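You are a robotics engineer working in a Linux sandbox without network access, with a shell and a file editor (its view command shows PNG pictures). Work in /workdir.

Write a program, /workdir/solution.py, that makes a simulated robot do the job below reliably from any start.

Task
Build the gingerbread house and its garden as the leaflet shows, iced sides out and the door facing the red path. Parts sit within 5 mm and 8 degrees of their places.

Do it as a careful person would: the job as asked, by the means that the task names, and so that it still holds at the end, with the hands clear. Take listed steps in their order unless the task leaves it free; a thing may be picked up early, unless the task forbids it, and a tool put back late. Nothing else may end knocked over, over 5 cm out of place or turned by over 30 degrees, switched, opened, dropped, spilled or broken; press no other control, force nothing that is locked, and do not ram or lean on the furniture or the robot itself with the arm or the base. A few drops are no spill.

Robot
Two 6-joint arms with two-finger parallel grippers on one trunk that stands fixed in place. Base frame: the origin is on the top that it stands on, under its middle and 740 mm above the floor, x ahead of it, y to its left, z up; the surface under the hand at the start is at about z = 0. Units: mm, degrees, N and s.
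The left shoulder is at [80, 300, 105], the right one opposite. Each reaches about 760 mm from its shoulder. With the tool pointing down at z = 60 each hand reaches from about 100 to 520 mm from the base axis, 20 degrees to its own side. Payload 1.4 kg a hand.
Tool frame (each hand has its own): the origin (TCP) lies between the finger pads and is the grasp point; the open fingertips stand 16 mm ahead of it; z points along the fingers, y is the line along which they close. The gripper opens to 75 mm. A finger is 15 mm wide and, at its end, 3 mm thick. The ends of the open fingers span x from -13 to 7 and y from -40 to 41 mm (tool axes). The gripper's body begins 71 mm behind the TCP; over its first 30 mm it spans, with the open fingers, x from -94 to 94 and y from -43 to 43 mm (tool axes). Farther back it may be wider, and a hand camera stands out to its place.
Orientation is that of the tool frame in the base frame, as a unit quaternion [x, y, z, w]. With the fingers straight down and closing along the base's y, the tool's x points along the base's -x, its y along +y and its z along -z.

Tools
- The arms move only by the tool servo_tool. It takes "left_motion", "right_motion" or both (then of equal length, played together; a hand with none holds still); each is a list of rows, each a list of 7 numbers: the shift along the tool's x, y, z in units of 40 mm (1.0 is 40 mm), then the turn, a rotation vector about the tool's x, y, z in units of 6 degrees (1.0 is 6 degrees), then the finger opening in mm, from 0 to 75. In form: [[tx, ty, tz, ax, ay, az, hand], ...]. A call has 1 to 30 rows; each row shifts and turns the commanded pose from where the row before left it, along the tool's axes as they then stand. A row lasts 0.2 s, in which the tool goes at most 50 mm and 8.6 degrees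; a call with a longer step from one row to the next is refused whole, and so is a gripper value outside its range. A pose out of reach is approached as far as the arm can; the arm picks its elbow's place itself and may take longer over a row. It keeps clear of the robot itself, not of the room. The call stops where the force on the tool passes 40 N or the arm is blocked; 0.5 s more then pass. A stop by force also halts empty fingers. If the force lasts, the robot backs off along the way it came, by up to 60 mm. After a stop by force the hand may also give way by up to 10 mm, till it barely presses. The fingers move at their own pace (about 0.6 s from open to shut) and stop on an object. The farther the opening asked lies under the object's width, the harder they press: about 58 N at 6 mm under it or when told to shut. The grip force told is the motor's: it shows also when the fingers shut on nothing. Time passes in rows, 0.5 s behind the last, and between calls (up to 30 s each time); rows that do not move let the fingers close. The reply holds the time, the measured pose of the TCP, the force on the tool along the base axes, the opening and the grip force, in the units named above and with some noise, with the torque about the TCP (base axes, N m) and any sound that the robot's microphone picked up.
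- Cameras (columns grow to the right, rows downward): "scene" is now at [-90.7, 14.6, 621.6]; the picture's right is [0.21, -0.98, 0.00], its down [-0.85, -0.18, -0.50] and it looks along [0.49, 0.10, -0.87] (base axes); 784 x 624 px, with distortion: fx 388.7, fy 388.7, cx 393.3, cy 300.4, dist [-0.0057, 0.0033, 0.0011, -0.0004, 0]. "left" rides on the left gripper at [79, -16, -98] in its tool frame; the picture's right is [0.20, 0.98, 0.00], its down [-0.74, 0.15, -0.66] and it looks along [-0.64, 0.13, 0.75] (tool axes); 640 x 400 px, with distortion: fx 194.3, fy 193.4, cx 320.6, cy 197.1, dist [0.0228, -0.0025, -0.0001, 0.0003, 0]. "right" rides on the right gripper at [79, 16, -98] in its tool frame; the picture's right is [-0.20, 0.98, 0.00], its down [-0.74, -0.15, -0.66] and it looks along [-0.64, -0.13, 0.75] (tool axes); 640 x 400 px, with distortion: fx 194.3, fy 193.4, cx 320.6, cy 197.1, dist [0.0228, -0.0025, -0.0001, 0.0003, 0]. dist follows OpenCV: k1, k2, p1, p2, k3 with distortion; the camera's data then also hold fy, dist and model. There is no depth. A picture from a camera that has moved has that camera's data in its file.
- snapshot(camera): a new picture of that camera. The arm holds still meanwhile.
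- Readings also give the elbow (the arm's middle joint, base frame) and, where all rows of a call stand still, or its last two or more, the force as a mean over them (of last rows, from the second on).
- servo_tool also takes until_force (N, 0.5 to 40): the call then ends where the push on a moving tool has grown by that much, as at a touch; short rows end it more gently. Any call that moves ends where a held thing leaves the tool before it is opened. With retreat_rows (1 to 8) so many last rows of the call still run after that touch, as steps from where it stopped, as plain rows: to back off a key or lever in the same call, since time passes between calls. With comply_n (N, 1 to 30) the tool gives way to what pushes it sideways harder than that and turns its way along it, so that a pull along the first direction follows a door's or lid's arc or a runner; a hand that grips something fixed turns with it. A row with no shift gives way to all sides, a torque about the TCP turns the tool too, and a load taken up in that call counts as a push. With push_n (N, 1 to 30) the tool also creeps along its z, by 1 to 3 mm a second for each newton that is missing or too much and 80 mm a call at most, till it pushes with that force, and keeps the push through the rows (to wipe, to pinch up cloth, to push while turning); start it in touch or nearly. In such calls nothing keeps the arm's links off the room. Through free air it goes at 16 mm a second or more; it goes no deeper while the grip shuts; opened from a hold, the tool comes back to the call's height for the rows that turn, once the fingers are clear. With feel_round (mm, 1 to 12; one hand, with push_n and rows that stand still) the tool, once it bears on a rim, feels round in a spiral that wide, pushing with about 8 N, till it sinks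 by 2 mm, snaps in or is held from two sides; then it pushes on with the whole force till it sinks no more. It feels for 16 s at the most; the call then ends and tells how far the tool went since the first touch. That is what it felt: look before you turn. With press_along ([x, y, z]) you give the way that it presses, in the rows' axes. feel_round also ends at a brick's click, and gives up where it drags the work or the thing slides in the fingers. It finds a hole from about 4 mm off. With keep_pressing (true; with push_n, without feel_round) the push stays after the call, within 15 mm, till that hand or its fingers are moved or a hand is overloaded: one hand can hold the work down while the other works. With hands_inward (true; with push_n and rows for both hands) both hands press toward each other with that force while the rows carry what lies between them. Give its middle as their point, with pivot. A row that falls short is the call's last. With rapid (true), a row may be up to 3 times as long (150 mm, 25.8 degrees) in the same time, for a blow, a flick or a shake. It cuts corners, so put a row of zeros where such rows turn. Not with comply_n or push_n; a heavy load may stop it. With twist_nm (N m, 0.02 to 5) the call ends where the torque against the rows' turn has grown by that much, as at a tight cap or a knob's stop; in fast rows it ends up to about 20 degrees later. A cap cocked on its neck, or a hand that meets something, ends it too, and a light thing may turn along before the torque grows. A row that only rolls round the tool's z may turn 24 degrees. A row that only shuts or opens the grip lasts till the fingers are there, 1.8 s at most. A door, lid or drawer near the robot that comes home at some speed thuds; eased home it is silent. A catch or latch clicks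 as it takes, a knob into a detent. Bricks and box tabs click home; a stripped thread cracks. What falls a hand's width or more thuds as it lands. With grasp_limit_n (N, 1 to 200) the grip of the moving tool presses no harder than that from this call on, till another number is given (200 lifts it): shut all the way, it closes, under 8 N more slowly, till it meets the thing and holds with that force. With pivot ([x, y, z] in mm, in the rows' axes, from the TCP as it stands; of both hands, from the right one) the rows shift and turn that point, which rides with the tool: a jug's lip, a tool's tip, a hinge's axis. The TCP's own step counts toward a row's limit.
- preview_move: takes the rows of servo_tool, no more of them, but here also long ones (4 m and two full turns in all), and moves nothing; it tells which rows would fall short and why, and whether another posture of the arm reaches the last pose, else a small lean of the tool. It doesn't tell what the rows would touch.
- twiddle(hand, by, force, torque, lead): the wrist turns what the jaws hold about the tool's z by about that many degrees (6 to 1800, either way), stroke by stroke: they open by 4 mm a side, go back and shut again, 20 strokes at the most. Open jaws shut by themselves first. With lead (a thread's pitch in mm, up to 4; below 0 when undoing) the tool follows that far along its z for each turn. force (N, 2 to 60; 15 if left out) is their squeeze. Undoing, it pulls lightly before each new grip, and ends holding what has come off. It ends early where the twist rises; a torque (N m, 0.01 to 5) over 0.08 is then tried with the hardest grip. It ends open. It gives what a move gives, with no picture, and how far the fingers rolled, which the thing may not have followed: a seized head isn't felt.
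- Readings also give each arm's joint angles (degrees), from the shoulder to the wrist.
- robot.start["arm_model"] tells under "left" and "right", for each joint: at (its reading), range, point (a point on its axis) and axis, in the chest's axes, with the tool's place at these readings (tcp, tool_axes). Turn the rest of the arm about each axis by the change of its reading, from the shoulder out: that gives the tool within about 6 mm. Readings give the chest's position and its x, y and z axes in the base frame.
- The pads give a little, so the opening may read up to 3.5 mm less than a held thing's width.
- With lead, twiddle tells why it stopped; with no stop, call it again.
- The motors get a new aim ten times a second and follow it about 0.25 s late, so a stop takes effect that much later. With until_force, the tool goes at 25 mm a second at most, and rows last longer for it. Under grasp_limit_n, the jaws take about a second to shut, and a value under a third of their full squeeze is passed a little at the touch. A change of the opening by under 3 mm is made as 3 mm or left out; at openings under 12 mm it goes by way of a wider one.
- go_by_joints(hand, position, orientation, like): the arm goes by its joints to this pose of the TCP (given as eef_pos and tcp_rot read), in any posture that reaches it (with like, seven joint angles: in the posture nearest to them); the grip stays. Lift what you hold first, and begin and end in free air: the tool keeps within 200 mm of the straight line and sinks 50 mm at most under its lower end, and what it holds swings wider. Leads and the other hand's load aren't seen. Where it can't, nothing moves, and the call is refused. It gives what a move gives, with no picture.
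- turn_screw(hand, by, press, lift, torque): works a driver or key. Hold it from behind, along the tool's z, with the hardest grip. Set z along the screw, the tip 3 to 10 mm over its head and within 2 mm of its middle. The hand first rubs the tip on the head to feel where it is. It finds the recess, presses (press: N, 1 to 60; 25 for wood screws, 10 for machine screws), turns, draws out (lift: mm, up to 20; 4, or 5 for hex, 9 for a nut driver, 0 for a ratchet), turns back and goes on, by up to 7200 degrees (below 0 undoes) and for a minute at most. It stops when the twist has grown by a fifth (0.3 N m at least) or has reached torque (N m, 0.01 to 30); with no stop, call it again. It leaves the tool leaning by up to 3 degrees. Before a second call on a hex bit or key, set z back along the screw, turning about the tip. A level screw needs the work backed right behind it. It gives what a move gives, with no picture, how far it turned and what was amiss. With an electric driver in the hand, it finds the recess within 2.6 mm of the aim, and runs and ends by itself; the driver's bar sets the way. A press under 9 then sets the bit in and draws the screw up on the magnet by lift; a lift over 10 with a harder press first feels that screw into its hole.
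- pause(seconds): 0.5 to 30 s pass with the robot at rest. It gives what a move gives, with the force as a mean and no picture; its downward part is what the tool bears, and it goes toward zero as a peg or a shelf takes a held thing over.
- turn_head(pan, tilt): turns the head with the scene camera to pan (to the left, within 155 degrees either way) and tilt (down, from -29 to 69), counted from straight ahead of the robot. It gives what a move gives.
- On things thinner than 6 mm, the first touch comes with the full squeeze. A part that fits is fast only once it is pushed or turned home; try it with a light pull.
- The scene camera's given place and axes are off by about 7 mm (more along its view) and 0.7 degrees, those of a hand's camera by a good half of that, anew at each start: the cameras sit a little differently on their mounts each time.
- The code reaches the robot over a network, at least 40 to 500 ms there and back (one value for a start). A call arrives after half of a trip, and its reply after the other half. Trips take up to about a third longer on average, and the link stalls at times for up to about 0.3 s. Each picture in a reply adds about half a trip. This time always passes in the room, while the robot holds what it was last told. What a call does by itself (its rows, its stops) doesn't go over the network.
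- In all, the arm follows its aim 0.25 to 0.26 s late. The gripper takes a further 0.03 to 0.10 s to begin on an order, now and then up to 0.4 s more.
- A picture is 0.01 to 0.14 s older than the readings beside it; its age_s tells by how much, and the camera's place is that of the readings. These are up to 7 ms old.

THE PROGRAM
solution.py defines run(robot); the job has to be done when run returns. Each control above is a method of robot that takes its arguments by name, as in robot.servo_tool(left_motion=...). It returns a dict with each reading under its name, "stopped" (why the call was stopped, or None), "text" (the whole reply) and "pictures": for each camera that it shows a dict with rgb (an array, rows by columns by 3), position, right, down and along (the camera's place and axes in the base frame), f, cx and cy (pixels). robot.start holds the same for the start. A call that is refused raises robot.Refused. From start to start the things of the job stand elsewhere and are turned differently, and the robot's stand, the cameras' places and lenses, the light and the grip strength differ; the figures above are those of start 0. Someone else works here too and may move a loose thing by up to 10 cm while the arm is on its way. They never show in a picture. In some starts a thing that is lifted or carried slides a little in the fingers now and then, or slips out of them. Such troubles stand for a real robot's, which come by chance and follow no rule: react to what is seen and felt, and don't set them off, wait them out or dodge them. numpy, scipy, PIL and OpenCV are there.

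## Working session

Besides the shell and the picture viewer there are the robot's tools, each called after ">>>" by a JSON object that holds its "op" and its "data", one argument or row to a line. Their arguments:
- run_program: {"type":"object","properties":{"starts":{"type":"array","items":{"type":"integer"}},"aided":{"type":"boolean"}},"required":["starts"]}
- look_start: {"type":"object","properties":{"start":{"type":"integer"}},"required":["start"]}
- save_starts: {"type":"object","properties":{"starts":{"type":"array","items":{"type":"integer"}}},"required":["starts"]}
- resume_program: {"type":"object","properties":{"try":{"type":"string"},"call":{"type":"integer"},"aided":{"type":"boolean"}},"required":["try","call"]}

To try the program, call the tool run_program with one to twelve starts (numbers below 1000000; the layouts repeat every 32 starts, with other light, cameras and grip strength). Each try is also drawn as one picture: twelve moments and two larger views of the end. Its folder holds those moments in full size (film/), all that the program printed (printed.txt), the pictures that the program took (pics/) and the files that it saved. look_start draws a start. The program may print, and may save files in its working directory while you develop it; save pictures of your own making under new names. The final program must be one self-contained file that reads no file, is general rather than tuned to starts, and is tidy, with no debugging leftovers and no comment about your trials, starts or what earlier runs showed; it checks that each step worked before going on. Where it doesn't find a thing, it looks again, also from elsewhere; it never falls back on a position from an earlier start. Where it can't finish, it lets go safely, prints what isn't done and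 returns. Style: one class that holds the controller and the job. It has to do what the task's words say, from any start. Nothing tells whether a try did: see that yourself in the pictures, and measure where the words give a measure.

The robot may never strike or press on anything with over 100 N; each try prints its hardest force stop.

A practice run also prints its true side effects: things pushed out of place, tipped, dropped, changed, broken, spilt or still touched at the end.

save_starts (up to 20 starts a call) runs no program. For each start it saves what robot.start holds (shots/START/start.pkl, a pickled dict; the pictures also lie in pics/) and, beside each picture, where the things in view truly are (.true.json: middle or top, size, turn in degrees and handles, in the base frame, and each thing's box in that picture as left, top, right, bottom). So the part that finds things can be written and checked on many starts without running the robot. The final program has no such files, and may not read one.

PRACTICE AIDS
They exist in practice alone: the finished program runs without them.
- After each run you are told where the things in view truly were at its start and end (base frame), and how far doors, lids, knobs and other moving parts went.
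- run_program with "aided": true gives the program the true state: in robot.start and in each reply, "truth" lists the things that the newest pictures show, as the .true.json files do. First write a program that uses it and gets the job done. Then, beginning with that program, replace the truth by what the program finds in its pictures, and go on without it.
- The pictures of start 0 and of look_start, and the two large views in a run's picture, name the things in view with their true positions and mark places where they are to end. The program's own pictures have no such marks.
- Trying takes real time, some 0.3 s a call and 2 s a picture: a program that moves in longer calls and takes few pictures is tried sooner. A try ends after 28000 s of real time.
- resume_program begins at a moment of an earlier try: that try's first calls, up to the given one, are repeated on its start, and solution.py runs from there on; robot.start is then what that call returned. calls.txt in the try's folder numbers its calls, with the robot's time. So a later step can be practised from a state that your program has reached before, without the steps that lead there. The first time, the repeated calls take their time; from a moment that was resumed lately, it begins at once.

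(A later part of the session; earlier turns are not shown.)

```bash
cd /workdir; cat src/3_vision.py src/4_parts.py
```

```text
# ---------------------------------------------------------------- pictures

CHANNEL_MIX = np.array([[0.33, 0.33, 0.33], [1.3, -1.3, 0], [0, 0.5, -0.5]], np.float32)
OUTLINE_BIAS = 0.35  # pixels by which a whole outline may look too wide or too narrow
HAND_LENS = dict(focal=np.full(2, 194.0), centre=np.array([320, 200]), distortion=np.zeros(5), size=np.array([640, 400]))


def make_view(picture, camera):
    image = cv2.GaussianBlur(np.asarray(picture["rgb"], np.float32), (0, 0), 0.6)
    focal = np.array([picture["f"], picture.get("fy", picture["f"])])
    return Record(camera=camera, image=image, log=np.log(cv2.GaussianBlur(image, (0, 0), 0.6) + 12), maps={},
                  focal=focal, centre=np.array([picture["cx"], picture["cy"]]), size=np.array(image.shape[1::-1]),
                  distortion=np.asarray(picture.get("dist", np.zeros(5)), float))


def picture_pose(picture):
    pose = shift(*picture["position"])
    pose[:3, :3] = Rotation.from_matrix(np.transpose([picture[k] for k in ("right", "down", "along")])).as_matrix()
    return pose


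def project(view, points):
    x, y = np.moveaxis(np.clip(points[..., :2] / np.maximum(points[..., 2:], 1e-3), -2.4, 2.4), -1, 0)
    k1, k2, p1, p2, k3 = view.distortion
    r = x * x + y * y
    gain = 1 + r * (k1 + r * (k2 + r * k3))
    bent = [x * gain + 2 * p1 * x * y + p2 * (r + 2 * x * x), y * gain + p1 * (r + 2 * y * y) + 2 * p2 * x * y]
    return np.stack(bent, -1) * view.focal + view.centre


def sight_lines(view, pixels):
    matrix = np.array([[view.focal[0], 0, view.centre[0]], [0, view.focal[1], view.centre[1]], [0, 0, 1]])
    flat = cv2.undistortPoints(np.asarray(pixels, float).reshape(-1, 1, 2), matrix, view.distortion).reshape(-1, 2)
    return np.c_[flat, np.ones(len(flat))]


def in_picture(view, points, border=5):
    pixels = project(view, points)
    inside = (pixels > border) & (pixels < view.size - 1 - border)
    return inside.all(-1) & (points[..., 2] > 25)


def sample(image, pixels):
    return cv2.remap(image, pixels.astype(np.float32), None, cv2.INTER_LINEAR, borderMode=cv2.BORDER_REPLICATE)


def linearise(view, pose, edges):
    """Pixels of edge samples, their outward normals, their pixels per mm, and the pixels' slopes by the twist."""
    points = apply(pose, edges["point"])
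    pixels = project(view, points)
    slopes = np.stack([project(view, points + 0.1 * axis) - pixels for axis in pose[:3, :3].T], -1) / 0.1
    along, out = (np.einsum("nij,nj->ni", slopes, edges[name]) for name in ("along", "out"))
    normals = unit(along[:, ::-1] * [1, -1])
    normals *= np.where(dot(normals, out) < 0, -1, 1)[:, None]
    return pixels, normals, length(along), np.concatenate([slopes, np.cross(edges["point"][:, None], slopes)], -1)


def facing_edges(view, pose, edges, most):
    """The edge samples that a camera could see, spread evenly over the picture; silhouettes become OUTLINE."""
    sight = inverse(pose)[:3, 3] - edges["point"]
    scale = view.focal[0] / length(sight)
    sight = unit(sight)
    face, flank, kind = dot(edges["face"], sight), dot(edges["flank"], sight), edges["kind"]
    silhouette = (face > 0) != (flank > 0)
    shows = np.select([kind == MARK, kind == LINE, kind == FOLD],
                      [face > 0.02, face * scale > 0.12, silhouette | (np.minimum(face, flank) * scale > 0.45)], silhouette)
    shows &= in_picture(view, apply(pose, edges["point"]))
    edges, sight, silhouette = edges[shows], sight[shows], silhouette[shows]
    smooth = edges["kind"] == ROUND
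    edges["along"][smooth] = unit(np.cross(edges["out"][smooth], sight[smooth]))
    edges["kind"][silhouette | (edges["kind"] == MARK)] = OUTLINE
    share = np.minimum(linearise(view, pose, edges)[2] * edges["step"] / 2.5, 1)
    share *= min(1, most / (share.sum() + 1))
    return edges[np.diff(np.floor(np.cumsum(share)), prepend=0) > 0]


def gradient(image):
    return np.stack([cv2.Sobel(image, -1, 1, 0), cv2.Sobel(image, -1, 0, 1)], -1) / 8


def response_map(view, key, blur):
    """Two channels per pixel: a colour's unit gradient, the doubled direction of any edge, or white lines."""
    if (key, blur) not in view.maps:
        if blur:
            response = cv2.GaussianBlur(response_map(view, key, 0), (0, 0), blur)
        elif key == "line":
            ridge = cv2.morphologyEx(view.log[..., 2].copy(), cv2.MORPH_TOPHAT, np.ones((7, 7), np.uint8))
            ridge = 1.3 * ridge ** 2 / (ridge ** 2 + 0.1) - 0.15
            response = np.dstack([ridge, ridge])
        elif key == "any":
            gx, gy = np.moveaxis(gradient(view.log @ CHANNEL_MIX.T), -1, 0)
            xx, yy, xy = dot(gx, gx), dot(gy, gy), dot(gx, gy)
            response = np.dstack([xx - yy, 2 * xy]) / (xx + yy + 0.05 ** 2)[..., None]
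        else:
            slope = gradient(view.log @ CONTRAST_WEIGHTS[key].astype(np.float32))
            response = slope / np.sqrt(dot(slope, slope) + 0.07 ** 2)[..., None]
        view.maps[key, blur] = response
    return view.maps[key, blur]


def edge_score(view, edges, normals, pixels, blur):
    """The mean response at the pixels (guesses x samples x 2) for each guess."""
    kind = edges["kind"]
    doubled = np.c_[normals[:, 0] ** 2 - normals[:, 1] ** 2, 2 * normals[:, 0] * normals[:, 1]]
    groups = [("any", kind != LINE, 0.45 * doubled), ("line", kind == LINE, np.full_like(normals, 0.5))]
    groups += [(c, (kind == OUTLINE) & (edges["colour"] == c), -0.7 * normals) for c in np.unique(edges["colour"])]
    score = np.zeros(len(pixels))
    for key, chosen, weights in groups:
        if chosen.any():
            values = sample(response_map(view, key, blur), pixels[:, chosen])
            score += values.reshape(len(pixels), -1) @ weights[chosen].ravel().astype(np.float32)
    return score / len(edges)


def search_edges(view, pose, root, edges, random):
    """A coarse-to-fine random search for the best state; the twist is root @ state, the prior a unit Gaussian."""
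    best, elite = np.zeros(6), np.zeros((1, 6))
    blur, first = None, True
    while blur != 0.7:
        pixels, normals, _, slopes = linearise(view, pose @ from_twist(root @ best), edges)
        slopes = slopes @ root
        _, gains, axes = np.linalg.svd(np.einsum("ni,nij->nj", normals, slopes), full_matrices=False)
        gains /= np.sqrt(len(edges))
        if blur is None:
            blur = next((b for b in (5.6, 2.8, 1.4) if gains[0] > 2.2 * b), 0.7)
        else:
            blur /= 2
        for reach in (2.0, 1.0):
            width = np.minimum(0.5, reach * blur / (gains + 1e-6)) / 2 if not first else np.full(6, 1.2)
            guesses = elite[random.integers(len(elite), size=1500 if first else 500)]
            guesses = np.vstack([elite, guesses + random.normal(size=guesses.shape) * width @ axes])
            moved = (guesses - best) @ slopes.reshape(-1, 6).T + pixels.ravel()
            scores = edge_score(view, edges, normals, moved.reshape(len(guesses), -1, 2), blur)
            elite = guesses[np.argsort(0.004 * dot(guesses, guesses) / (0.3 + blur) - scores)[:12]]
            first = False
        best = elite[0]
    return best


def measure_edges(view, edges, pixels, normals, reach):
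    """Offset along its normal and strength (0 to 1) of the likeliest edge near each sample."""
    steps = np.arange(-5.5, 5.6, 0.5)
    lines = pixels[:, None] + steps[:, None] * normals[:, None]
    profile = np.mean([sample(view.image, lines + k * (normals[:, ::-1] * [1, -1])[:, None]) for k in (-1, 0, 1)], 0)
    profile = profile / (profile[:, 6:-6].mean(1, keepdims=True) + 12)
    slope = profile[:, 4:-2] - profile[:, 2:-4]
    signed = -dot(slope, CONTRAST_WEIGHTS[edges["colour"]][:, None])
    unsigned = length(slope @ CHANNEL_MIX.T)
    outline = np.maximum(signed, 0) + 0.6 * unsigned * np.clip(1.6 + signed / (0.5 * unsigned + 0.02), 0.1, 1)
    ridge = 0.5 * (profile[:, 3:-3] - (profile[:, :-6] + profile[:, 6:]) / 2)[..., 1:].mean(-1)
    kind = edges["kind"][:, None]
    response = np.select([kind == OUTLINE, kind == LINE], [outline, np.maximum(ridge, 0)], 0.6 * unsigned)
    before, here, after = response[:, :-2], response[:, 1:-1], response[:, 2:]
    offsets = steps[4:-4] + 0.25 * np.clip((after - before) / np.maximum(2 * here - before - after, 1e-6), -1, 1)
    strength = here ** 2 / (here ** 2 + 0.05 ** 2) * ((here >= before) & (here > after))
    choice = np.arange(len(edges)), np.argmax(strength * here ** 0.3 * np.exp(-0.5 * (offsets / reach) ** 2), 1)
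    return offsets[choice], strength[choice]


def fit_edges(view, pose, root, visible, random):
    """Fits a shape, seen at about this pose, to the picture; visible(pose) gives the edge samples in sight."""
    edges = visible(pose)
    if len(edges) < 12:
        return None
    state = search_edges(view, pose, root, edges[::len(edges) // 160 + 1], random)
    for step, reach in enumerate((2.0, 1.5, 1.2, 1.0, 1.0)):
        now = pose @ from_twist(root @ state)
        if step in (0, 2):
            edges = visible(now)
            if len(edges) < 12:
                return None
        pixels, normals, _, slopes = linearise(view, now, edges)
        slopes = np.einsum("ni,nij->nj", normals, slopes)
        offsets, strength = measure_edges(view, edges, pixels, normals, reach)
        share, swell = np.where(edges["kind"] == FOLD, 0.5, 1.0), OUTLINE_BIAS * (edges["kind"] == OUTLINE)
        white, change = np.c_[slopes @ root, swell], np.zeros(7)
        for _ in range(3):
            weights = share * strength / (1 + ((offsets - white @ change) / (0.6 * reach)) ** 2) ** 2
            weights *= min(1, 50 / len(edges)) / 0.4 ** 2
            change = np.linalg.solve(white.T * weights @ white + np.eye(7), white.T @ (weights * offsets) - np.r_[state, 0])
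        state = state + change[:6]
    hits = strength * np.exp(-0.5 * ((offsets - white @ change) / 0.7) ** 2)
    shared = slopes.T @ (weights * swell)
    information = slopes.T * weights @ slopes - np.outer(shared, shared) / (weights @ swell ** 2 + 1)
    return Record(state=state, information=information, edges=edges, hits=hits, bias=change[6] * OUTLINE_BIAS,
                  quality=share @ hits / share.sum(), evidence=share @ (hits - 0.4) - 0.25 * state @ state)


# Log ratios of red to green and of green to blue, in white light.
TINTS = {"yellow": (0.23, 1.15), "orange": (0.56, 0.84), "red": (1.08, 0.04), "pink": (0.43, -0.13),
         "green": (-0.6, 0.56), "purple": (0.56, -0.66), "ginger": (0.48, 0.38), "table": (0.3, 0.54),
         "knot": (0.36, 0.7), "tray": (0.24, 0.34), "white": (0, 0), "cream": (0.14, 0.14)}


def blobs(view, tint):
    """Middles and areas, in pixels, of the patches of that tint."""
    if "tints" not in view.maps:
        ratios = -np.diff(np.log(view.image / view.camera.white + 0.05), axis=-1)
        view.maps["tints"] = cdist(ratios.reshape(-1, 2) * [1.6, 1], np.array(list(TINTS.values())) * [1.6, 1]).argmin(1)
    mask = (view.maps["tints"] == list(TINTS).index(tint)).reshape(view.image.shape[:2]).astype(np.uint8)
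    mask = cv2.morphologyEx(cv2.morphologyEx(mask, cv2.MORPH_OPEN, np.ones((2, 2))), cv2.MORPH_CLOSE, np.ones((5, 5)))
    _, _, stats, middles = cv2.connectedComponentsWithStats(mask)
    return middles[1:], stats[1:, cv2.CC_STAT_AREA]


def behind_balls(eye, points, balls):
    rays = points - eye
    centres = balls[:, :3] - eye
    nearest = np.clip(unit(rays) @ centres.T, 0, length(rays)[:, None] - 1)
    gaps = dot(centres, centres) - 2 * nearest * (unit(rays) @ centres.T) + nearest ** 2
    return (gaps < (balls[:, 3] + 0.6) ** 2).any(1)


# ---------------------------------------------------------------- the parts: how they are held, lie and fit

FLIPS = spin("z", [0, 180])
SPINS = spin("z", np.arange(0, 360, 15))
GRIP_FORCE = 15.0


def grasps(spot, turns, depth, width, pinch, cost=0.0):
    """Tool poses in the part's frame. The pads meet the part at the spot, that far along the tool's z, and bring
    the pinch points (given from the spot) into the middle between them."""
    return [Record(pose=shift(*spot) @ turn @ flip @ POINT_DOWN @ shift(1, 0, -depth), width=width, cost=cost,
                   pinch=np.add(spot, pinch)) for turn in turns for flip in FLIPS]


def tilts(low, high, step=10):
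    return spin("y", np.arange(low, high + 1, step))


def kind(form, holds, turns, rests, tint, patch, mark=(0, 0, 0)):
    """Turns leave the part looking the same. Rests are its poses on a flat top, below the mark, which is the middle
    of a patch (mm2) of that tint."""
    def fits(grasp):
        balls = carried(grasp.pose, hand_balls(1, grasp.width + 3))
        return (surface_distance(SHAPES[form], balls[:, :3]) > balls[:, 3]).all()
    return Record(grasps=list(filter(fits, holds)), turns=turns, rests=rests, tint=tint, patch=patch,
                  mark=np.array(mark, float))


def plate_kind(form, heights, tint, patch, edgewise=()):
    """Is taken by its faces at these heights, or by its edges at some (height, width)."""
    faces, edges = [(10, 0, 0), (-10, 0, 0), (0, 0, 10)], [(0, 0, -6), (0, 0, 6)]
    holds = [grasp for rank, z in enumerate(heights) for grasp in
             grasps((0, 0, z), tilts(-60, 60, 5), 10.5 if form == "upper tree" else 8, 6, faces, rank / 2)]
    holds += [grasp for z, width in edgewise
              for grasp in grasps((0, 0, z), spin("z", 90) @ tilts(-60, 60, 5), 9, width, edges, 3)]
    middle = 0.55 * SHAPES[form].low[2] + 0.45 * SHAPES[form].high[2]
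    rests = shift(0, 0, 3) @ spin("x", [90, -90]) @ shift(0, 0, -middle)
    return kind(form, holds, FLIPS[:1] if "wall" in form or "gable" in form else FLIPS, rests, tint, patch, (0, 0, middle))


def lollipop_kind(colour):
    holds = [grasp for slant in (0, 20, -20, 40, -40, 55, -55)
             for grasp in grasps((0, 0, 0), spin("x", slant) @ tilts(0, 130), 7, 2 * BALL, [(0, 0, 0)], abs(slant) / 20)]
    holds += grasps((0, 0, -32), tilts(50, 130), 13, 6, [(0, 0, -5), (0, 0, 5)], 4)
    return kind(colour + " lollipop", holds, SPINS, [shift(0, 0, BALL) @ spin("y", 80.6)], colour, 480)


def gumdrop_kind(colour):
    axis = [(0, 0, -5), (0, 0, 5)]
    holds = [grasp for z, depth, cost in ((3, 9, 0), (3, 11, 0.3), (5, 11.5, 0.8), (5, 13, 2))
             for grasp in grasps((0, 0, z), tilts(0, 130), depth, 17, axis, cost)]
    holds += grasps((0, 0, 0), [UPRIGHT], 11, 2 * GUMDROP_HALF, [(0, 0, 0)], 3)
    rests = [shift(0, 0, GUMDROP_HALF), shift(0, 0, 8.5) @ spin("y", 90)]
    return kind(colour + " gumdrop", holds, SPINS, rests, colour, 380)


def roof_kind():
    holds = [grasp for tilt, depth in ((0, 9), (15, 10), (-15, 10), (30, 11), (-30, 11))
             for grasp in grasps((0, 0, 11), SPINS[:12] @ spin("y", tilt), depth, 22, [(0, 0, -6), (0, 0, 6)], abs(tilt) / 30)]
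    return kind("roof", holds, FLIPS, [shift(0, 0, 6)], "pink", 560, (0, 0, 10))


def stick_kind():
    holds = grasps((0, 0, 0), tilts(45, 135, 5), 12.5, 12, [(0, 0, -8), (0, 0, 8)])
    turns = np.concatenate([SPINS, spin("x", 180) @ SPINS])
    return kind("candy stick", holds, turns, [shift(0, 0, 6) @ spin("y", 90)], "red", 100)


KINDS = {
    "wall": plate_kind("wall", (44,), "ginger", 6000),
    "back gable": plate_kind("back gable", (90, 76, 62), "ginger", 9000),
    "front gable": plate_kind("front gable", (90, 76, 62), "ginger", 8000),
    "lower tree": plate_kind("lower tree", (32, 44), "green", 2000),
    "upper tree": plate_kind("upper tree", (69,), "green", 2000),
    "fence": plate_kind("fence", (19,), "ginger", 1400, [(17, 48)]),
    "man": plate_kind("man", (30, 42), "ginger", 1400, [(44.5, 18.4), (28, 40)]),
    "roof": roof_kind(),
    "candy stick": stick_kind(),
    **{colour + " lollipop": lollipop_kind(colour) for colour in LOLLIPOP_HOLES},
    **{colour + " gumdrop": gumdrop_kind(colour) for colour in GUMDROP_HOLES},
}
LOOSE = ["roof", "roof", "red lollipop", "orange lollipop", "yellow gumdrop"]
HOLE_DEPTH = 11.0


def station(parent, pose, depth=0.0, way=UP, aside=(0, 0, 0), **more):
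    """A place for a part. It comes out along the way, is free after that depth, and then also moves aside."""
    fields = dict(parent=parent, pose=pose, depth=depth, way=np.asarray(way, float), aside=np.asarray(aside, float),
                  anchors=(), toll=0.0, part=None)
    return Record(**{**fields, **more})


def leaflet_seats(board):
    """The parts' places on the board, in the leaflet's order. Anchors are points on the parts that carry a seat."""
    seats = {}

    def add(name, form, pose, depth=TAB, **more):
        seats[name] = station(board, pose, depth, name=name, form=form, **more)

    for hand, side in SIDES.items():
        add(hand + " wall", "wall", shift(WALL_X, side * WALL_Y, 0) @ spin("z", 90 + 90 * side))
    for name, x, side in zip(("back gable", "front gable"), GABLE_X, (1, -1)):
        add(name, name, shift(x, 0, 0) @ spin("z", 90 * side), aside=(0.6 * side, 0, 0))
    for colour, (x, y) in LOLLIPOP_HOLES.items():
        add(colour + " lollipop", colour + " lollipop", shift(x, y, LOLLIPOP_TIP - HOLE_DEPTH), HOLE_DEPTH)
    for colour, (x, y) in GUMDROP_HOLES.items():
        add(colour + " gumdrop", colour + " gumdrop", shift(x, y, GUMDROP_HALF - HOLE_DEPTH), HOLE_DEPTH)
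    gables = [seats["back gable"], seats["front gable"]]
    for hand, side in SIDES.items():
        slope = shift(WALL_X, 0, RIDGE) @ spin("x", -45 * side)
        add(hand + " roof panel", "roof", slope @ shift(0, side * PEG_FROM_RIDGE, 6) @ spin("z", 90), PEG,
            way=slope[:3, 2], anchors=[(gable, (0, 0, 0.75 * RIDGE)) for gable in gables])
    add("candy stick", "candy stick", shift(WALL_X, 0, RIDGE + 8.5) @ spin("y", 90), 0,
        anchors=[(seats[hand + " roof panel"], (0, 0, 0)) for hand in SIDES])
    for hand, side in SIDES.items():
        add(hand + " lower tree half", "lower tree", shift(TREE_X, side * TREE_Y, 0) @ spin("z", 90))
    for hand, side in SIDES.items():
        add(hand + " upper tree half", "upper tree", shift(TREE_X, side * TREE_Y, 0), 58,
            anchors=[(seats[hand + " lower tree half"], (0, 0, 45))])
    for hand, side in SIDES.items():
        add(hand + " fence", "fence", shift(FRONT_X, side * FENCE_Y, 0) @ spin("z", 90))
    add("gingerbread man", "man", shift(FRONT_X, 0, 0) @ spin("z", 90))
    return list(seats.values())


# Whose empty seats a part may stand in while it is taken anew; by default those of its own form.
LODGINGS = {"wall": ("wall", "back gable", "front gable"), "back gable": ("front gable",)}
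```

```bash
cd /workdir; cat src/5_filter.py
```

```text
# ---------------------------------------------------------------- the controller and the job

# An arm's errors, per joint: offset, sag per N m, change over the range, play; then the twist of its foot.
JOINT_PLAY = np.array([0.16, 0.07, 0.07, 0.12, 0.2, 0.15])
ARM_SPREAD = np.diag(np.r_[np.r_[[1.2, 1.2, 1.2, 2, 2, 3.5], [0.01, 0.1, 0.2, 0.8, 2, 2], [0.3] * 6, JOINT_PLAY] ** 2,
                           np.diag(spread(1.5, 0.2))])
JOINT_MIDDLE = np.array([0.0, 25, 75, 60, 0, 0])
FIT_FLOOR = spread(0.12, 0.15)
ON_TABLE = spread((1, 1, 0.02), (0.01, 0.01, 0.4))
IN_SLOT = spread((0.8, 0.7, 0.3), (1.0, 0.4, 0.9))
IN_JAWS = spread((1, 0.1, 1), (0.2, 1.6, 0.2))
ASTRAY = spread(3, 5)
SEEN_WELL = 0.52
ROW_UNITS = np.r_[[40.0] * 3, [6 * DEGREE] * 3]
DITHER = np.array([0.95, 1.8, -2.2, 1.7, 1.5, 1.3])
NUDGES = [(0, 0), (0, 0), (0, 0), (2, 0), (-2, 0), (0, 1.6), (0, -1.6), (4, 0), (-4, 0)]
SPARE_OPENING, HOVER, LEAST_ROOM = 18.0, 20.0, 3.0
PARK = np.array([50.0, -20, 100, 70, 0, 0])


class Trouble(Exception):
    """A step did not work out as it should."""


class Builder:
    def __init__(self, robot):
        self.robot = robot
        self.random = np.random.default_rng(0)
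        self.covariance = np.zeros((0, 0))
        self.frames, self.things, self.parts, self.arms = [], [], [], {}
        for hand, side in SIDES.items():
            joints = read_joints(hand, robot.start)
            arm = self.add_frame(hand, None, ARM_SPREAD, side=side, errors=np.zeros(len(ARM_SPREAD)), joints=joints,
                                 command=joints, opening=75.0, width=75.0, held=None, parked=False, trust=0.0)
            arm.camera = self.add_frame(hand, arm, spread(2.8, 0.45), CAMERA_MOUNTS[hand], white=None)
            arm.jaws = self.add_frame("jaws", arm, spread(0.25, 0.4), slack=None)
            self.arms[hand] = arm
        self.head = self.add_frame("head", None, spread(1e-3, 1e-3))
        self.scene = self.add_frame("scene", self.head, spread((5, 5, 9), 0.7), white=None)
        self.board = self.add_thing("board", slack=9 * ON_TABLE)
        self.trays = {name: self.add_thing("tray", slack=9 * ON_TABLE) for name in STOCK}
        self.tops = [self.board, *self.trays.values()]
        self.seats = leaflet_seats(self.board)
        self.surroundings, self.gaze = [], None
        for name, tray in self.trays.items():
            for form, pose in STOCK[name]:
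                part = self.add_part(form)
                part.station, part.slack = station(tray, pose, TAB), 4 * IN_SLOT
                self.reset(part, tray, pose, 2 * IN_SLOT)
        for form in LOOSE:
            self.add_part(form)

    # ------------------------------------------------------------ what is where

    def add_frame(self, name, parent, covariance, pose=np.eye(4), errors=None, **more):
        """Adds an arm, a camera or a thing to the filter; its error is a twist in its own frame."""
        start = len(self.covariance)
        frame = Record(name=name, parent=parent, pose=pose, errors=errors, at=slice(start, start + len(covariance)), **more)
        self.covariance = np.pad(self.covariance, (0, len(covariance)))
        self.frames.append(frame)
        self.loosen(frame, covariance)
        return frame

    def add_thing(self, form, slack):
        """Slack is how far the thing may have slid when it is not quite where it was."""
        thing = self.add_frame(form, None, slack, shape=SHAPES[form], slack=slack, found=False)
        self.things.append(thing)
        return thing

    def add_part(self, form):
        part = self.add_thing(form, slack=ASTRAY)
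        vars(part).update(kind=KINDS[form], station=None, looks=0, setbacks=0)
        self.parts.append(part)
        return part

    def loosen(self, frame, covariance):
        self.covariance[frame.at, frame.at] += covariance

    def reset(self, frame, parent, pose, covariance):
        """Forgets a thing's pose and takes this one, relative to the parent."""
        frame.parent, frame.pose = parent, pose
        self.covariance[frame.at] = self.covariance[:, frame.at] = 0
        self.loosen(frame, covariance)

    def remap(self, frame, mapping):
        self.covariance[frame.at] = mapping @ self.covariance
        self.covariance[:, frame.at] = self.covariance @ mapping.T

    def attach(self, frame, parent, turn=np.eye(4)):
        """Lets a thing move with another parent from now on; a turn of its symmetry may rename its axes."""
        world = self.where(frame) @ turn
        self.remap(frame, adjoint(inverse(world)) @ (self.twists(frame) - self.twists(parent)))
        frame.parent, frame.pose = parent, inverse(self.where(parent)) @ world

    def error_basis(self, arm, joints):
        terms = (np.ones(6), gravity_torques(arm.side, joints), (joints - JOINT_MIDDLE) / 50, np.ones(6))
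        return np.hstack([np.diag(term) for term in terms])

    def joint_error(self, arm, joints):
        return self.error_basis(arm, joints) @ arm.errors[:24]

    def arm_pose(self, arm, joints):
        return from_twist(arm.errors[24:]) @ tool_pose(arm.side, joints + self.joint_error(arm, joints))

    def aim(self, arm, pose):
        """The joint readings at which the tool truly has this pose."""
        joints = solve_joints(arm.side, inverse(from_twist(arm.errors[24:])) @ pose)
        return joints - self.joint_error(arm, joints - self.joint_error(arm, joints))

    def where(self, frame):
        if frame is None:
            return np.eye(4)
        if frame.errors is None:
            return self.where(frame.parent) @ frame.pose
        return self.arm_pose(frame, frame.joints)

    def twists(self, frame):
        """How each of the filter's errors moves the frame, as twists in the base frame."""
        if frame is None:
            return np.zeros((6, len(self.covariance)))
        matrix = self.twists(frame.parent)
        if frame.errors is None:
            matrix[:, frame.at] = adjoint(self.where(frame))
        else:
            by_joint = joint_twists(frame.side, frame.joints) @ self.error_basis(frame, frame.joints)
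            matrix[:, frame.at] = np.hstack([by_joint, np.eye(6)])
        return matrix

    def relative_errors(self, frame, reference):
        """How each of the filter's errors moves the frame against the reference, in the frame's axes."""
        return adjoint(inverse(self.where(frame))) @ (self.twists(frame) - self.twists(reference))

    def doubt(self, frame, reference):
        mapping = self.relative_errors(frame, reference)
        return mapping @ self.covariance @ mapping.T + 1e-12 * np.eye(6)

    def correct(self, frame, reference, twist, information):
        """Takes in that the frame is best estimated as off by this twist, with that much new information."""
        shared = self.covariance @ self.relative_errors(frame, reference).T
        prior = self.doubt(frame, reference)
        change = shared @ np.linalg.solve(prior, twist)
        self.covariance -= shared @ np.linalg.solve(np.eye(6) + information @ prior, information) @ shared.T
        self.covariance = (self.covariance + self.covariance.T) / 2
        for other in self.frames:
            if other.errors is None:
                other.pose = other.pose @ from_twist(change[other.at])
            else:
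                other.errors = other.errors + change[other.at]

    def constrain(self, frame, reference, slopes, errors, deviation):
        """Takes in that these errors, which change with the frame's twist by the slopes, are about zero."""
        information = slopes.T @ slopes / deviation ** 2
        total = np.linalg.inv(self.doubt(frame, reference)) + information
        self.correct(frame, reference, np.linalg.solve(total, -slopes.T @ errors / deviation ** 2), information)

    def track_arm(self, arm, joints):
        """Takes new joint readings; the play of the joints is known less the farther they have moved."""
        kept = np.exp(-np.abs(joints - arm.joints).max() / 12)
        play = slice(arm.at.start + 18, arm.at.start + 24)
        self.covariance[play] *= kept
        self.covariance[:, play] *= kept
        self.covariance[play, play] += np.diag((1 - kept ** 2) * JOINT_PLAY ** 2)
        arm.errors[18:24] *= kept
        arm.joints = joints

    def known(self):
        return [thing for thing in self.things if thing.found]

    def middle(self, thing):
        return apply(self.where(thing), (thing.shape.low + thing.shape.high) / 2)[0]

    def ground(self, points):
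        """The height of the table, board or tray under each point."""
        heights = np.zeros(points.shape[:-1])
        for top in self.tops:
            pose = self.where(top)
            over = (np.abs(apply(inverse(pose), points)[..., :2]) < top.shape.high[:2]).all(-1)
            heights[over] = pose[2, 3]
        return heights

    # ------------------------------------------------------------ seeing

    def take_view(self, camera):
        picture = self.robot.snapshot(camera=camera.name)["pictures"][camera.name]
        view = make_view(picture, camera)
        if camera is self.scene:
            self.head.pose = picture_pose(picture)
        else:
            arm = camera.parent
            self.track_arm(arm, solve_joints(arm.side, picture_pose(picture) @ inverse(CAMERA_MOUNTS[arm.name])))
            arm.jaws.shape = jaw_shape(arm.width)
            self.observe(view, arm.jaws)
        return view

    def arm_balls(self, arm):
        hand = carried(self.where(arm), hand_balls(arm.side, arm.width))
        return np.vstack([hand, link_balls(arm.side, arm.joints)])

    def obstruction(self, view, thing):
        """A test for which points (base frame) are hidden by the robot or by things other than this one."""
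        eye = self.where(view.camera)[:3, 3]
        balls = np.vstack([POLE_BALLS] + [self.arm_balls(arm) for arm in self.arms.values() if arm.jaws is not thing])
        balls = balls[length(balls[:, :3] - eye) > balls[:, 3] + 45]
        others = [(other.shape, inverse(self.where(other))) for other in self.known() if other is not thing]

        def hidden(points):
            blocked = behind_balls(eye, points, balls)
            for form, local in others:
                blocked |= blocks_sight(form, (local @ np.r_[eye, 1])[:3], apply(local, points), -0.3)
            return blocked | (points[:, 2] < -2)
        return hidden

    def edges_in_sight(self, view, thing):
        """A function from the thing's pose in the camera's frame to those of its edge samples that show."""
        camera, hidden = self.where(view.camera), self.obstruction(view, thing)

        def visible(pose):
            edges = facing_edges(view, pose, thing.shape.edges, 400)
            edges = edges[~blocks_sight(thing.shape, inverse(pose)[:3, 3], edges["point"], 0.6)]
            return edges[~hidden(apply(camera @ pose, edges["point"]))]
        return visible

    def fit(self, view, thing, slack=0.0):
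        """Fits the thing's edges to the picture, within what is known of its pose; changes nothing."""
        root = np.linalg.cholesky(self.doubt(thing, view.camera) + slack)
        pose = inverse(self.where(view.camera)) @ self.where(thing)
        result = fit_edges(view, pose, root, self.edges_in_sight(view, thing), self.random)
        if result:
            result.twist, result.slack = root @ result.state, slack
        return result

    def accept(self, view, thing, result):
        self.loosen(thing, result.slack)
        information = result.information @ np.linalg.inv(np.eye(6) + FIT_FLOOR @ result.information)
        self.correct(thing, view.camera, result.twist, information)
        if thing is self.board and view.camera.white is None:
            snow = np.c_[self.random.uniform(-100, 100, (400, 2)), np.zeros(400)]
            snow = apply(inverse(self.where(view.camera)) @ self.where(thing), snow)
            colours = sample(view.image, project(view, snow[in_picture(view, snow)])[None])[0]
            view.camera.white = np.median(colours[colours[:, 2] >= np.percentile(colours[:, 2], 70)], 0)

    def observe(self, view, thing):
        """Updates the thing from the picture. True if it was seen, False if it is missing, None if out of sight."""
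        result = self.fit(view, thing)
        if result is None:
            return None
        slid = thing.slack is not None and self.fit(view, thing, thing.slack)
        if slid and slid.evidence > result.evidence + 3 + 0.04 * len(result.edges):
            result = slid
        if result.quality > SEEN_WELL:
            self.accept(view, thing, result)
        return bool(result.quality > SEEN_WELL)

    def look(self, camera, *things):
        """Takes a picture and updates the things from it in turn; tells what was seen of the last."""
        view = self.take_view(camera)
        return [self.observe(view, thing) for thing in things if thing and thing.found][-1]
```

```bash
cd /workdir; cat src/6_find.py src/7_motion.py
```

```text
    # ------------------------------------------------------------ finding things

    def scan(self, view, thing, guesses, covariance, least):
        """Tries the thing at each guessed pose, and takes the best fit if it has that much evidence."""
        before, best = (thing.parent, thing.pose, self.covariance.copy()), None
        for guess in guesses:
            self.reset(thing, None, guess, covariance)
            result = self.fit(view, thing)
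            if result and result.quality > SEEN_WELL and result.evidence > (best.evidence if best else least):
                best, best.guess = result, guess
        thing.parent, thing.pose, self.covariance = before
        if best:
            self.reset(thing, None, best.guess, covariance)
            self.accept(view, thing, best)
            thing.found = True
        return best is not None

    def locate(self, view, top, guesses, covariance):
        """Looks for the board or a tray with the parts that stand on it, unless it shows where it was."""
        bare, load = top.shape, [part for part in self.parts if part.parent is top]
        top.shape = group([(bare, np.eye(4))] + [(part.shape, part.pose) for part in load])
        for part in load:
            part.found = False
        still = top.found and self.fit(view, top, top.slack)
        if not top.found or still and still.quality < 0.45 and len(still.edges) > 100:
            self.scan(view, top, guesses, covariance, 45 if top is self.board else 30)
        top.shape = bare
        for part in load:
            part.found = top.found

    def patches(self, view, part):
        """Places on the table, board or trays where the picture shows a patch of the part's tint and size."""
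        camera, kind_ = self.where(view.camera), part.kind
        middles, areas = blobs(view, kind_.tint)
        middles, areas = middles[areas > 8], areas[areas > 8]
        if not len(areas):
            return []
        eye, rays = camera[:3, 3], sight_lines(view, middles) @ camera[:3, :3].T
        height = apply(kind_.rests[0], kind_.mark)[0, 2]
        depths = (height + BOARD_TOP - eye[2]) / np.minimum(rays[:, 2], -1e-3)
        ground = self.ground(eye + depths[:, None] * rays)
        depths = (height + ground - eye[2]) / np.minimum(rays[:, 2], -1e-3)
        spots = eye + depths[:, None] * rays
        misfit = np.abs(np.log(areas * (depths / view.focal[0]) ** 2 / length(rays) / kind_.patch))
        free = self.clearance(np.c_[spots, np.zeros(len(spots))][:, None], self.obstacles(part)) > 1
        good = (misfit < 1.1) & free & (spots[:, 0] > -30) & (spots[:, 0] < 740) & (np.abs(spots[:, 1]) < 900)
        good &= ~self.obstruction(view, part)(spots - height * UP + 3 * UP)
        return [np.r_[spots[k, :2], ground[k]] for k in np.argsort(misfit) if good[k]][:4]

    def spot(self, view, part, near=None):
        """Looks for a part that lies loose anywhere in the picture, or only near a point."""
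        spots = [p for p in self.patches(view, part) if near is None or length(p - near) < 60]
        guesses = [shift(*p) @ turn @ rest for p in spots for rest in part.kind.rests for turn in SPINS[::2]]
        if self.scan(view, part, guesses, spread(5, 9), least=3):
            part.station, part.slack, part.looks = None, ASTRAY, 0
        return part.found

    def viewpoints(self, arm, target, distances, count):
        """Joint readings, clear of everything, at which the hand's camera has the target ahead of the fingers."""
        def draw(low, high):
            return self.random.uniform(low, high, count)
        pan = np.degrees(np.arctan2(target[1] - 300 * arm.side, target[0] - 60))
        turns = spin("z", pan + draw(-25, 25)) @ spin("y", draw(-50, 0)) @ spin("x", draw(-30, 30)) @ spin("z", draw(-100, 100))
        cameras = turns @ POINT_DOWN @ arm.camera.pose
        sights = unit(np.c_[draw(-0.4, 0.4), draw(-0.65, -0.2), np.ones(count)]) * draw(*distances)[:, None]
        cameras[:, :3, 3] = target - np.einsum("nij,nj->ni", cameras[:, :3, :3], sights)
        joints = solve_joints(arm.side, cameras @ inverse(arm.camera.pose)) - self.joint_error(arm, arm.joints)
        joints = joints[joint_room(joints) > 8][:250]
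        joints = joints[tool_pose(arm.side, joints)[:, 2, 3] > 75]
        return joints[self.arm_clearance(arm, joints) > 32] if len(joints) else joints

    def gain(self, arm, joints, thing):
        """How much a picture from these joint readings would tell about the thing."""
        now, arm.joints = arm.joints, joints
        view = Record(camera=arm.camera, **HAND_LENS)
        pose = inverse(self.where(arm.camera)) @ self.where(thing)
        edges, doubt = self.edges_in_sight(view, thing)(pose), self.doubt(thing, arm.camera)
        arm.joints = now
        _, normals, _, slopes = linearise(view, pose, edges)
        slopes = np.einsum("ni,nij->nj", normals, slopes) * min(1, 60 / (len(edges) + 1)) ** 0.5
        return np.linalg.slogdet(np.eye(6) + 3 * slopes.T @ slopes @ doubt)[1] + 2 * np.log(len(edges) + 1)

    def face(self, arm, thing, distances=(130, 230)):
        """Moves the hand to where its camera learns most about the thing. False if it cannot get there."""
        if thing is not self.other(arm).held:
            self.make_room(arm)
        for widen in (1, 1.5, 2):
            choices = self.viewpoints(arm, self.middle(thing), np.multiply(distances, widen), 1500)[:24]
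            if len(choices):
                merits = [self.gain(arm, q, thing) - np.abs(q - arm.joints).max() / 60 for q in choices]
                self.travel(arm, choices[np.argmax(merits)])
                return True
        return False

    def other(self, arm):
        return self.arms["right" if arm.side > 0 else "left"]

    def nearer_arm(self, point):
        return self.arms["left" if point[1] > 0 else "right"]

    def inspect(self, part):
        """Learns a loose part's pose from close by, or finds that it is not there."""
        arm = self.nearer_arm(self.middle(part))
        for _ in range(6):
            if not self.face(arm, part, (110, 190)):
                break
            view = self.take_view(arm.camera)
            if part.looks == 0 or not self.observe(view, part):
                part.found, near = False, self.middle(part)
                if not self.spot(view, part, near):
                    raise Trouble(f"the {part.name} is not where it was seen")
            part.looks += 1
            if part.looks >= 3:
                break

    def search_views(self, near):
        """Pictures from the head, and then from both hands over the table, beginning near a point."""
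        for arm in self.arms.values():
            self.park(arm)
        for y in sorted((-450, 0, 450), key=lambda y: abs(y - near[1])):
            yield self.overview(y)
        board = self.where(self.board)[1, 3] if self.board.found else 0
        targets = [np.array([x, board + y, 0]) for x in (150, 370, 590) for y in range(-560, 561, 224)]
        for target in sorted(targets, key=lambda p: length(p - near)) if self.surroundings else ():
            arm = self.nearer_arm(target)
            self.make_room(arm)
            choices = self.viewpoints(arm, target, (230, 400), 3000)
            if len(choices):
                eyes = (tool_pose(arm.side, choices) @ arm.camera.pose)[:, :3, 3]
                self.travel(arm, choices[np.argmax(unit(eyes - target)[:, 2])])
                yield self.take_view(arm.camera)

    def search(self, parts):
        """Looks around till these parts are found."""
        for view in self.search_views(self.middle(parts[0])):
            if view.camera.white is not None and all([part.found or self.spot(view, part) for part in parts]):
                return
        raise Trouble("cannot find the " + ", ".join(part.name for part in parts if not part.found))

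    def overview(self, y):
        """A picture from the head, turned to that side of the table."""
        if y != self.gaze:
            pan, tilt = np.degrees([np.arctan2(y, 420), np.arctan2(620, np.hypot(420, y))])
            self.read(self.robot.turn_head(pan=float(pan), tilt=float(tilt)))
            self.gaze = y
        return self.take_view(self.scene)

    def loose_parts(self):
        return [part for part in self.parts if part.parent is None]

    def find_board_and_trays(self):
        for view in self.search_views(np.zeros(3)):
            guesses = [shift(335, y, BOARD_TOP) @ spin("z", yaw) for y in range(-360, 361, 60) for yaw in (-9, 9)]
            self.locate(view, self.board, guesses, spread((28, 25, 0.3), (0.1, 0.1, 6)))
            for name, side in (("tray", -1), ("rack", 1)) if self.board.found else ():
                guesses = [shift(x, self.where(self.board)[1, 3] + side * y, TRAY_TOP)
                           for x in (295, 330, 365) for y in range(250, 401, 30)]
                self.locate(view, self.trays[name], guesses, spread((15, 12, 0.3), (0.1, 0.1, 5)))
            if all(top.found for top in self.tops):
                return
        raise Trouble("cannot find the board and both trays")

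    def review(self):
        """Checks from the head that nothing has been moved, and looks for what has."""
        view = self.overview(round(self.where(self.board)[1, 3] / 150) * 150)
        for top in self.tops:
            guesses = [shift(x, y, 0) @ self.where(top) @ spin("z", yaw)
                       for x in range(-90, 91, 45) for y in range(-90, 91, 45) for yaw in (-14, 0, 14)]
            self.locate(view, top, guesses, spread((18, 18, 0.3), (0.1, 0.1, 6)))
        for part in self.loose_parts():
            part.found = part.found and not self.has_gone(view, part)
        for part in self.loose_parts():
            part.found or self.spot(view, part)

    def has_gone(self, view, part):
        """Whether a loose part's place is in plain sight, with no patch of its tint there."""
        centre = apply(self.where(part), part.kind.mark)
        around = centre + 14 * np.array([(1, 0, 0), (-1, 0, 0), (0, 1, 0), (0, -1, 0), (0, 0, 0)]) + 3 * UP
        local = apply(inverse(self.where(view.camera)), around)
        if self.obstruction(view, part)(around).any() or not in_picture(view, local).all():
            return False
        middles, areas = blobs(view, part.kind.tint)
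        reach = (12 + part.kind.patch ** 0.5 / 4) * view.focal[0] / local[-1, 2]
        return not (length(middles[areas > 5] - project(view, local[-1])) < reach).any()

    def survey(self):
        """Finds everything, and learns the errors of arms and cameras from close views of the board and trays."""
        for arm in self.arms.values():
            self.glide(arm, shift(-15, 0, 45) @ self.where(arm) @ spin("y", -15))
        self.find_board_and_trays()
        self.surroundings = [(SHAPES[form], self.where(self.trays["tray"]) @ pose) for form, pose in SURROUNDINGS.items()]
        for view in itertools.islice(self.search_views(np.zeros(3)), 3):
            for part in self.loose_parts():
                part.found or self.spot(view, part)
        for arm, name in zip(self.arms.values(), ("rack", "tray")):
            stock = [part for part in self.parts if part.parent is self.trays[name]]
            for thing in [self.board] * 4 + [stock[0], stock[3], stock[-1 if name == "rack" else 6]]:
                if self.face(arm, thing, (180, 260)):
                    self.look(arm.camera, *([thing] if thing is self.board else stock))

    # ------------------------------------------------------------ moving

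    def read(self, reply):
        for hand, arm in self.arms.items():
            self.track_arm(arm, read_joints(hand, reply))
            arm.width = reply[hand + "_gripper_width"]

    def play(self, arm, path, **options):
        """Commands the joint angles of the path, one row each."""
        arm.parked = False
        for start in range(0, len(path), 30):
            piece = path[start:start + 30]
            poses = tool_pose(arm.side, np.vstack([arm.command, piece]))
            rows = [[*map(float, to_twist(step) / ROW_UNITS), float(arm.opening)] for step in inverse(poses[:-1]) @ poses[1:]]
            reply = self.robot.servo_tool(**{arm.name + "_motion": rows}, **options)
            self.read(reply)
            arm.command = piece[-1]
            stop = reply["stopped"] or ("out of reach" in reply["text"] and "a pose was out of reach")
            if stop:
                arm.command, arm.trust = arm.joints, 0.0
            if arm.held and arm.width < 2.5:
                self.lose(arm)
            if stop:
                raise Trouble(f"the {arm.name} arm stopped: {stop}")

    def shaken(self, path, strengths):
        """The path with a dither that frees the joints from their friction."""
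        return path + np.outer(strengths * (-1.0) ** np.arange(len(path)), DITHER)

    def settle(self, arm, path, strengths, free=True):
        """Plays the path, and lets the dither die away at its end so that the arm rests where it is told to be. In
        free air that also shows where the robot takes its command to be, which is otherwise only summed up."""
        rest = np.tile(path[-1], (8, 1))
        self.play(arm, self.shaken(np.vstack([path, rest]), np.r_[np.broadcast_to(strengths, len(path)), np.linspace(1, 0, 8)]))
        if free:
            arm.command = arm.command + (1 - arm.trust) * (arm.joints - arm.command)
            arm.trust = 0.6

    def glide(self, arm, pose, step=7.0, free=True):
        """Takes the tool along a straight line to the pose."""
        start = self.arm_pose(arm, arm.command)
        twist = to_twist(inverse(start) @ pose)
        count = int(max(length(twist[:3]) / step, length(twist[3:]) / (1.8 * DEGREE))) + 1
        path = np.array([self.aim(arm, start @ from_twist(share * twist)) for share in np.arange(1, count + 1) / count])
        if joint_room(path).min() < 1:
            raise Trouble(f"the {arm.name} arm cannot reach that far")
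        self.settle(arm, path, 0.85, free)

    def obstacles(self, *ignored):
        held = [arm.held for arm in self.arms.values()]
        things = [thing for thing in self.known() if not any(thing is other for other in [*ignored, *held])]
        return self.surroundings + [(thing.shape, self.where(thing)) for thing in things]

    def clearance(self, balls, obstacles, robot=np.vstack([POLE_BALLS, BASE_BALLS]), most=45.0, table=True):
        """The least gap, up to a limit, between each set of balls and the table, the obstacles and the robot."""
        centres, radii = balls[..., :3].reshape(-1, 3), balls[..., 3].ravel()
        gaps = np.minimum(centres[:, 2] - radii, most) if table else np.full(len(radii), most)
        low, high = centres - (radii + most)[:, None], centres + (radii + most)[:, None]
        floor, roof = low.min(0), high.max(0)
        for form, pose in obstacles:
            hull = apply(pose, form.hull)
            if (hull.min(0) < roof).all() and (hull.max(0) > floor).all():
                near = np.flatnonzero(((low < hull.max(0)) & (high > hull.min(0))).all(1))
                gaps[near] = np.minimum(gaps[near], surface_distance(form, apply(inverse(pose), centres[near])) - radii[near])
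        for *centre, radius in robot[((robot[:, :3] + robot[:, 3:] > floor) & (robot[:, :3] - robot[:, 3:] < roof)).all(1)]:
            near = np.flatnonzero((low[:, 2] < centre[2] + radius) & (np.abs(centres[:, 1] - centre[1]) < radius + 2 * most))
            gaps[near] = np.minimum(gaps[near], length(centres[near] - centre) - radius - radii[near])
        return gaps.reshape(balls.shape[:-1]).min(-1)

    def arm_clearance(self, arm, joints):
        """The room around the arm and what it holds at each of these joint readings."""
        joints = joints + self.joint_error(arm, joints.mean(0))
        balls = hand_balls(arm.side, arm.width if arm.held else max(arm.width, arm.opening))
        if arm.held:
            hull = apply(arm.jaws.pose @ arm.held.pose, arm.held.shape.hull)
            balls = np.vstack([balls, np.c_[hull, np.zeros(len(hull))]])
        tools, folded = from_twist(arm.errors[24:]) @ tool_pose(arm.side, joints), fold_gap(arm.side, joints, balls)
        balls = np.concatenate([carried(tools, balls), link_balls(arm.side, joints)[:, 4:]], 1)
        other = self.other(arm)
        robot = [POLE_BALLS, BASE_BALLS, link_balls(other.side, other.joints), carried(self.where(other), HAND_BOUNDS)]
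        return np.minimum(self.clearance(balls, self.obstacles(), np.vstack(robot)), 2 * folded)

    def leg(self, arm, start, goal, ends):
        """Closely spaced joint readings from start to goal, the room at each, and a cost that grows with tightness.
        Less room will do near the ends of the whole way, given as (tool position, room there)."""
        distance = length((goal - start) * JOINT_REACH)
        path = np.linspace(start, goal, int(distance / 14) + 2)
        gaps, tips = self.arm_clearance(arm, path), tool_pose(arm.side, path)[:, :3, 3]
        needed = np.min([np.minimum(min(0.6 * gap, gap - 2) + 0.04 * length(tips - tip), 14) for tip, gap in ends], 0)
        tightness = np.mean((np.maximum(30 - gaps, 0) / 8) ** 2)
        return Record(path=path, gaps=gaps, cost=30 + distance * (1 + tightness) if (gaps > needed).all() else np.inf)

    def raised(self, arm, joints):
        """Postures with the tool higher up."""
        pose = tool_pose(arm.side, joints)
        lifted = solve_joints(arm.side, shift(0, 0, np.array([25, 55, 90, 140])) @ pose)
        backed = solve_joints(arm.side, pose @ shift(0, 0, np.array([-35, -80])))
        leaned = joints + [(0, -s, e, p, 0, 0) for s, e, p in ((5, 1, 0), (10, 4, 2), (17, 7, 0), (28, 14, 0))]
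        upright = [(joints[0] + pan, *fold, 0, joints[5]) for pan in (-20, 0, 20) for fold in ((-25, 85, 80), (5, 55, 80))]
        return np.vstack([lifted, backed, leaned, upright])

    def route(self, arm, goal):
        """A clear way through joint space: the cheapest chain of legs over raised and random postures."""
        nodes = np.array([arm.command, goal])
        ends = list(zip(tool_pose(arm.side, nodes)[:, :3, 3], self.arm_clearance(arm, nodes)))
        extra, legs = np.vstack([self.raised(arm, joints) for joints in nodes]), {}
        for _ in range(5):
            extra = extra[joint_room(extra) > 2]
            if len(extra):
                nodes = np.vstack([nodes, extra[self.arm_clearance(arm, extra) > min(ends[0][1], ends[1][1], 14) - 1]])
            guesses = cdist(nodes * JOINT_REACH, nodes * JOINT_REACH) + 30
            for trial in range(70):
                costs = guesses * (1 + 0.15 * trial)
                for pair, leg in legs.items():
                    costs[pair] = leg.cost
                before, chain = dijkstra(costs, indices=0, return_predecessors=True)[1], [1]
                while chain[0] > 0:
                    chain.insert(0, before[chain[0]])
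                if chain[0] < 0:
                    break
                untried = [pair for pair in zip(chain, chain[1:]) if pair not in legs]
                if not untried:
                    return [legs[pair] for pair in zip(chain, chain[1:])]
                for pair in untried:
                    legs[pair] = self.leg(arm, *nodes[list(pair)], ends)
            extra = nodes[self.random.integers(len(nodes), size=30)]
            extra = extra + self.random.normal((0, -6, 2, 0, 0, 0), 10, (30, 6)) * self.random.uniform(0.2, 1.3, (30, 1))
        raise Trouble(f"no clear way for the {arm.name} arm")

    def travel(self, arm, goal, settle=False):
        """Goes to the joint readings by a clear way; where there is little room, slowly and with dither."""
        rows = []
        for leg in self.route(arm, goal):
            poses = tool_pose(arm.side, leg.path)
            steps = inverse(poses[:-1]) @ poses[1:]
            sweeps = Rotation.from_matrix(steps[:, :3, :3]).magnitude() / DEGREE
            gaps = np.minimum(leg.gaps[1:], leg.gaps[:-1])
            times = np.maximum(length(steps[:, :3, 3]) / np.clip(gaps, 8, 42), sweeps / np.clip(gaps / 4, 2.5, 7.5))
            clock = np.r_[0, np.cumsum(times + 1e-6)]
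            ticks = np.linspace(0, clock[-1], int(clock[-1]) + 2)[1:]
            rows += list(np.transpose([np.interp(ticks, clock, column) for column in np.c_[leg.path, leg.gaps].T]))
        rows = np.array(rows)
        strengths = np.r_[0.6 * (rows[:-1, 6] < 13), 0]
        if settle:
            self.settle(arm, rows[:, :6], strengths)
        else:
            self.play(arm, self.shaken(rows[:, :6], strengths))

    def park(self, arm):
        if not arm.parked:
            self.travel(arm, PARK * [arm.side, 1, 1, 1, 1, 1])
            arm.parked = True

    def make_room(self, arm):
        self.park(self.other(arm))
```

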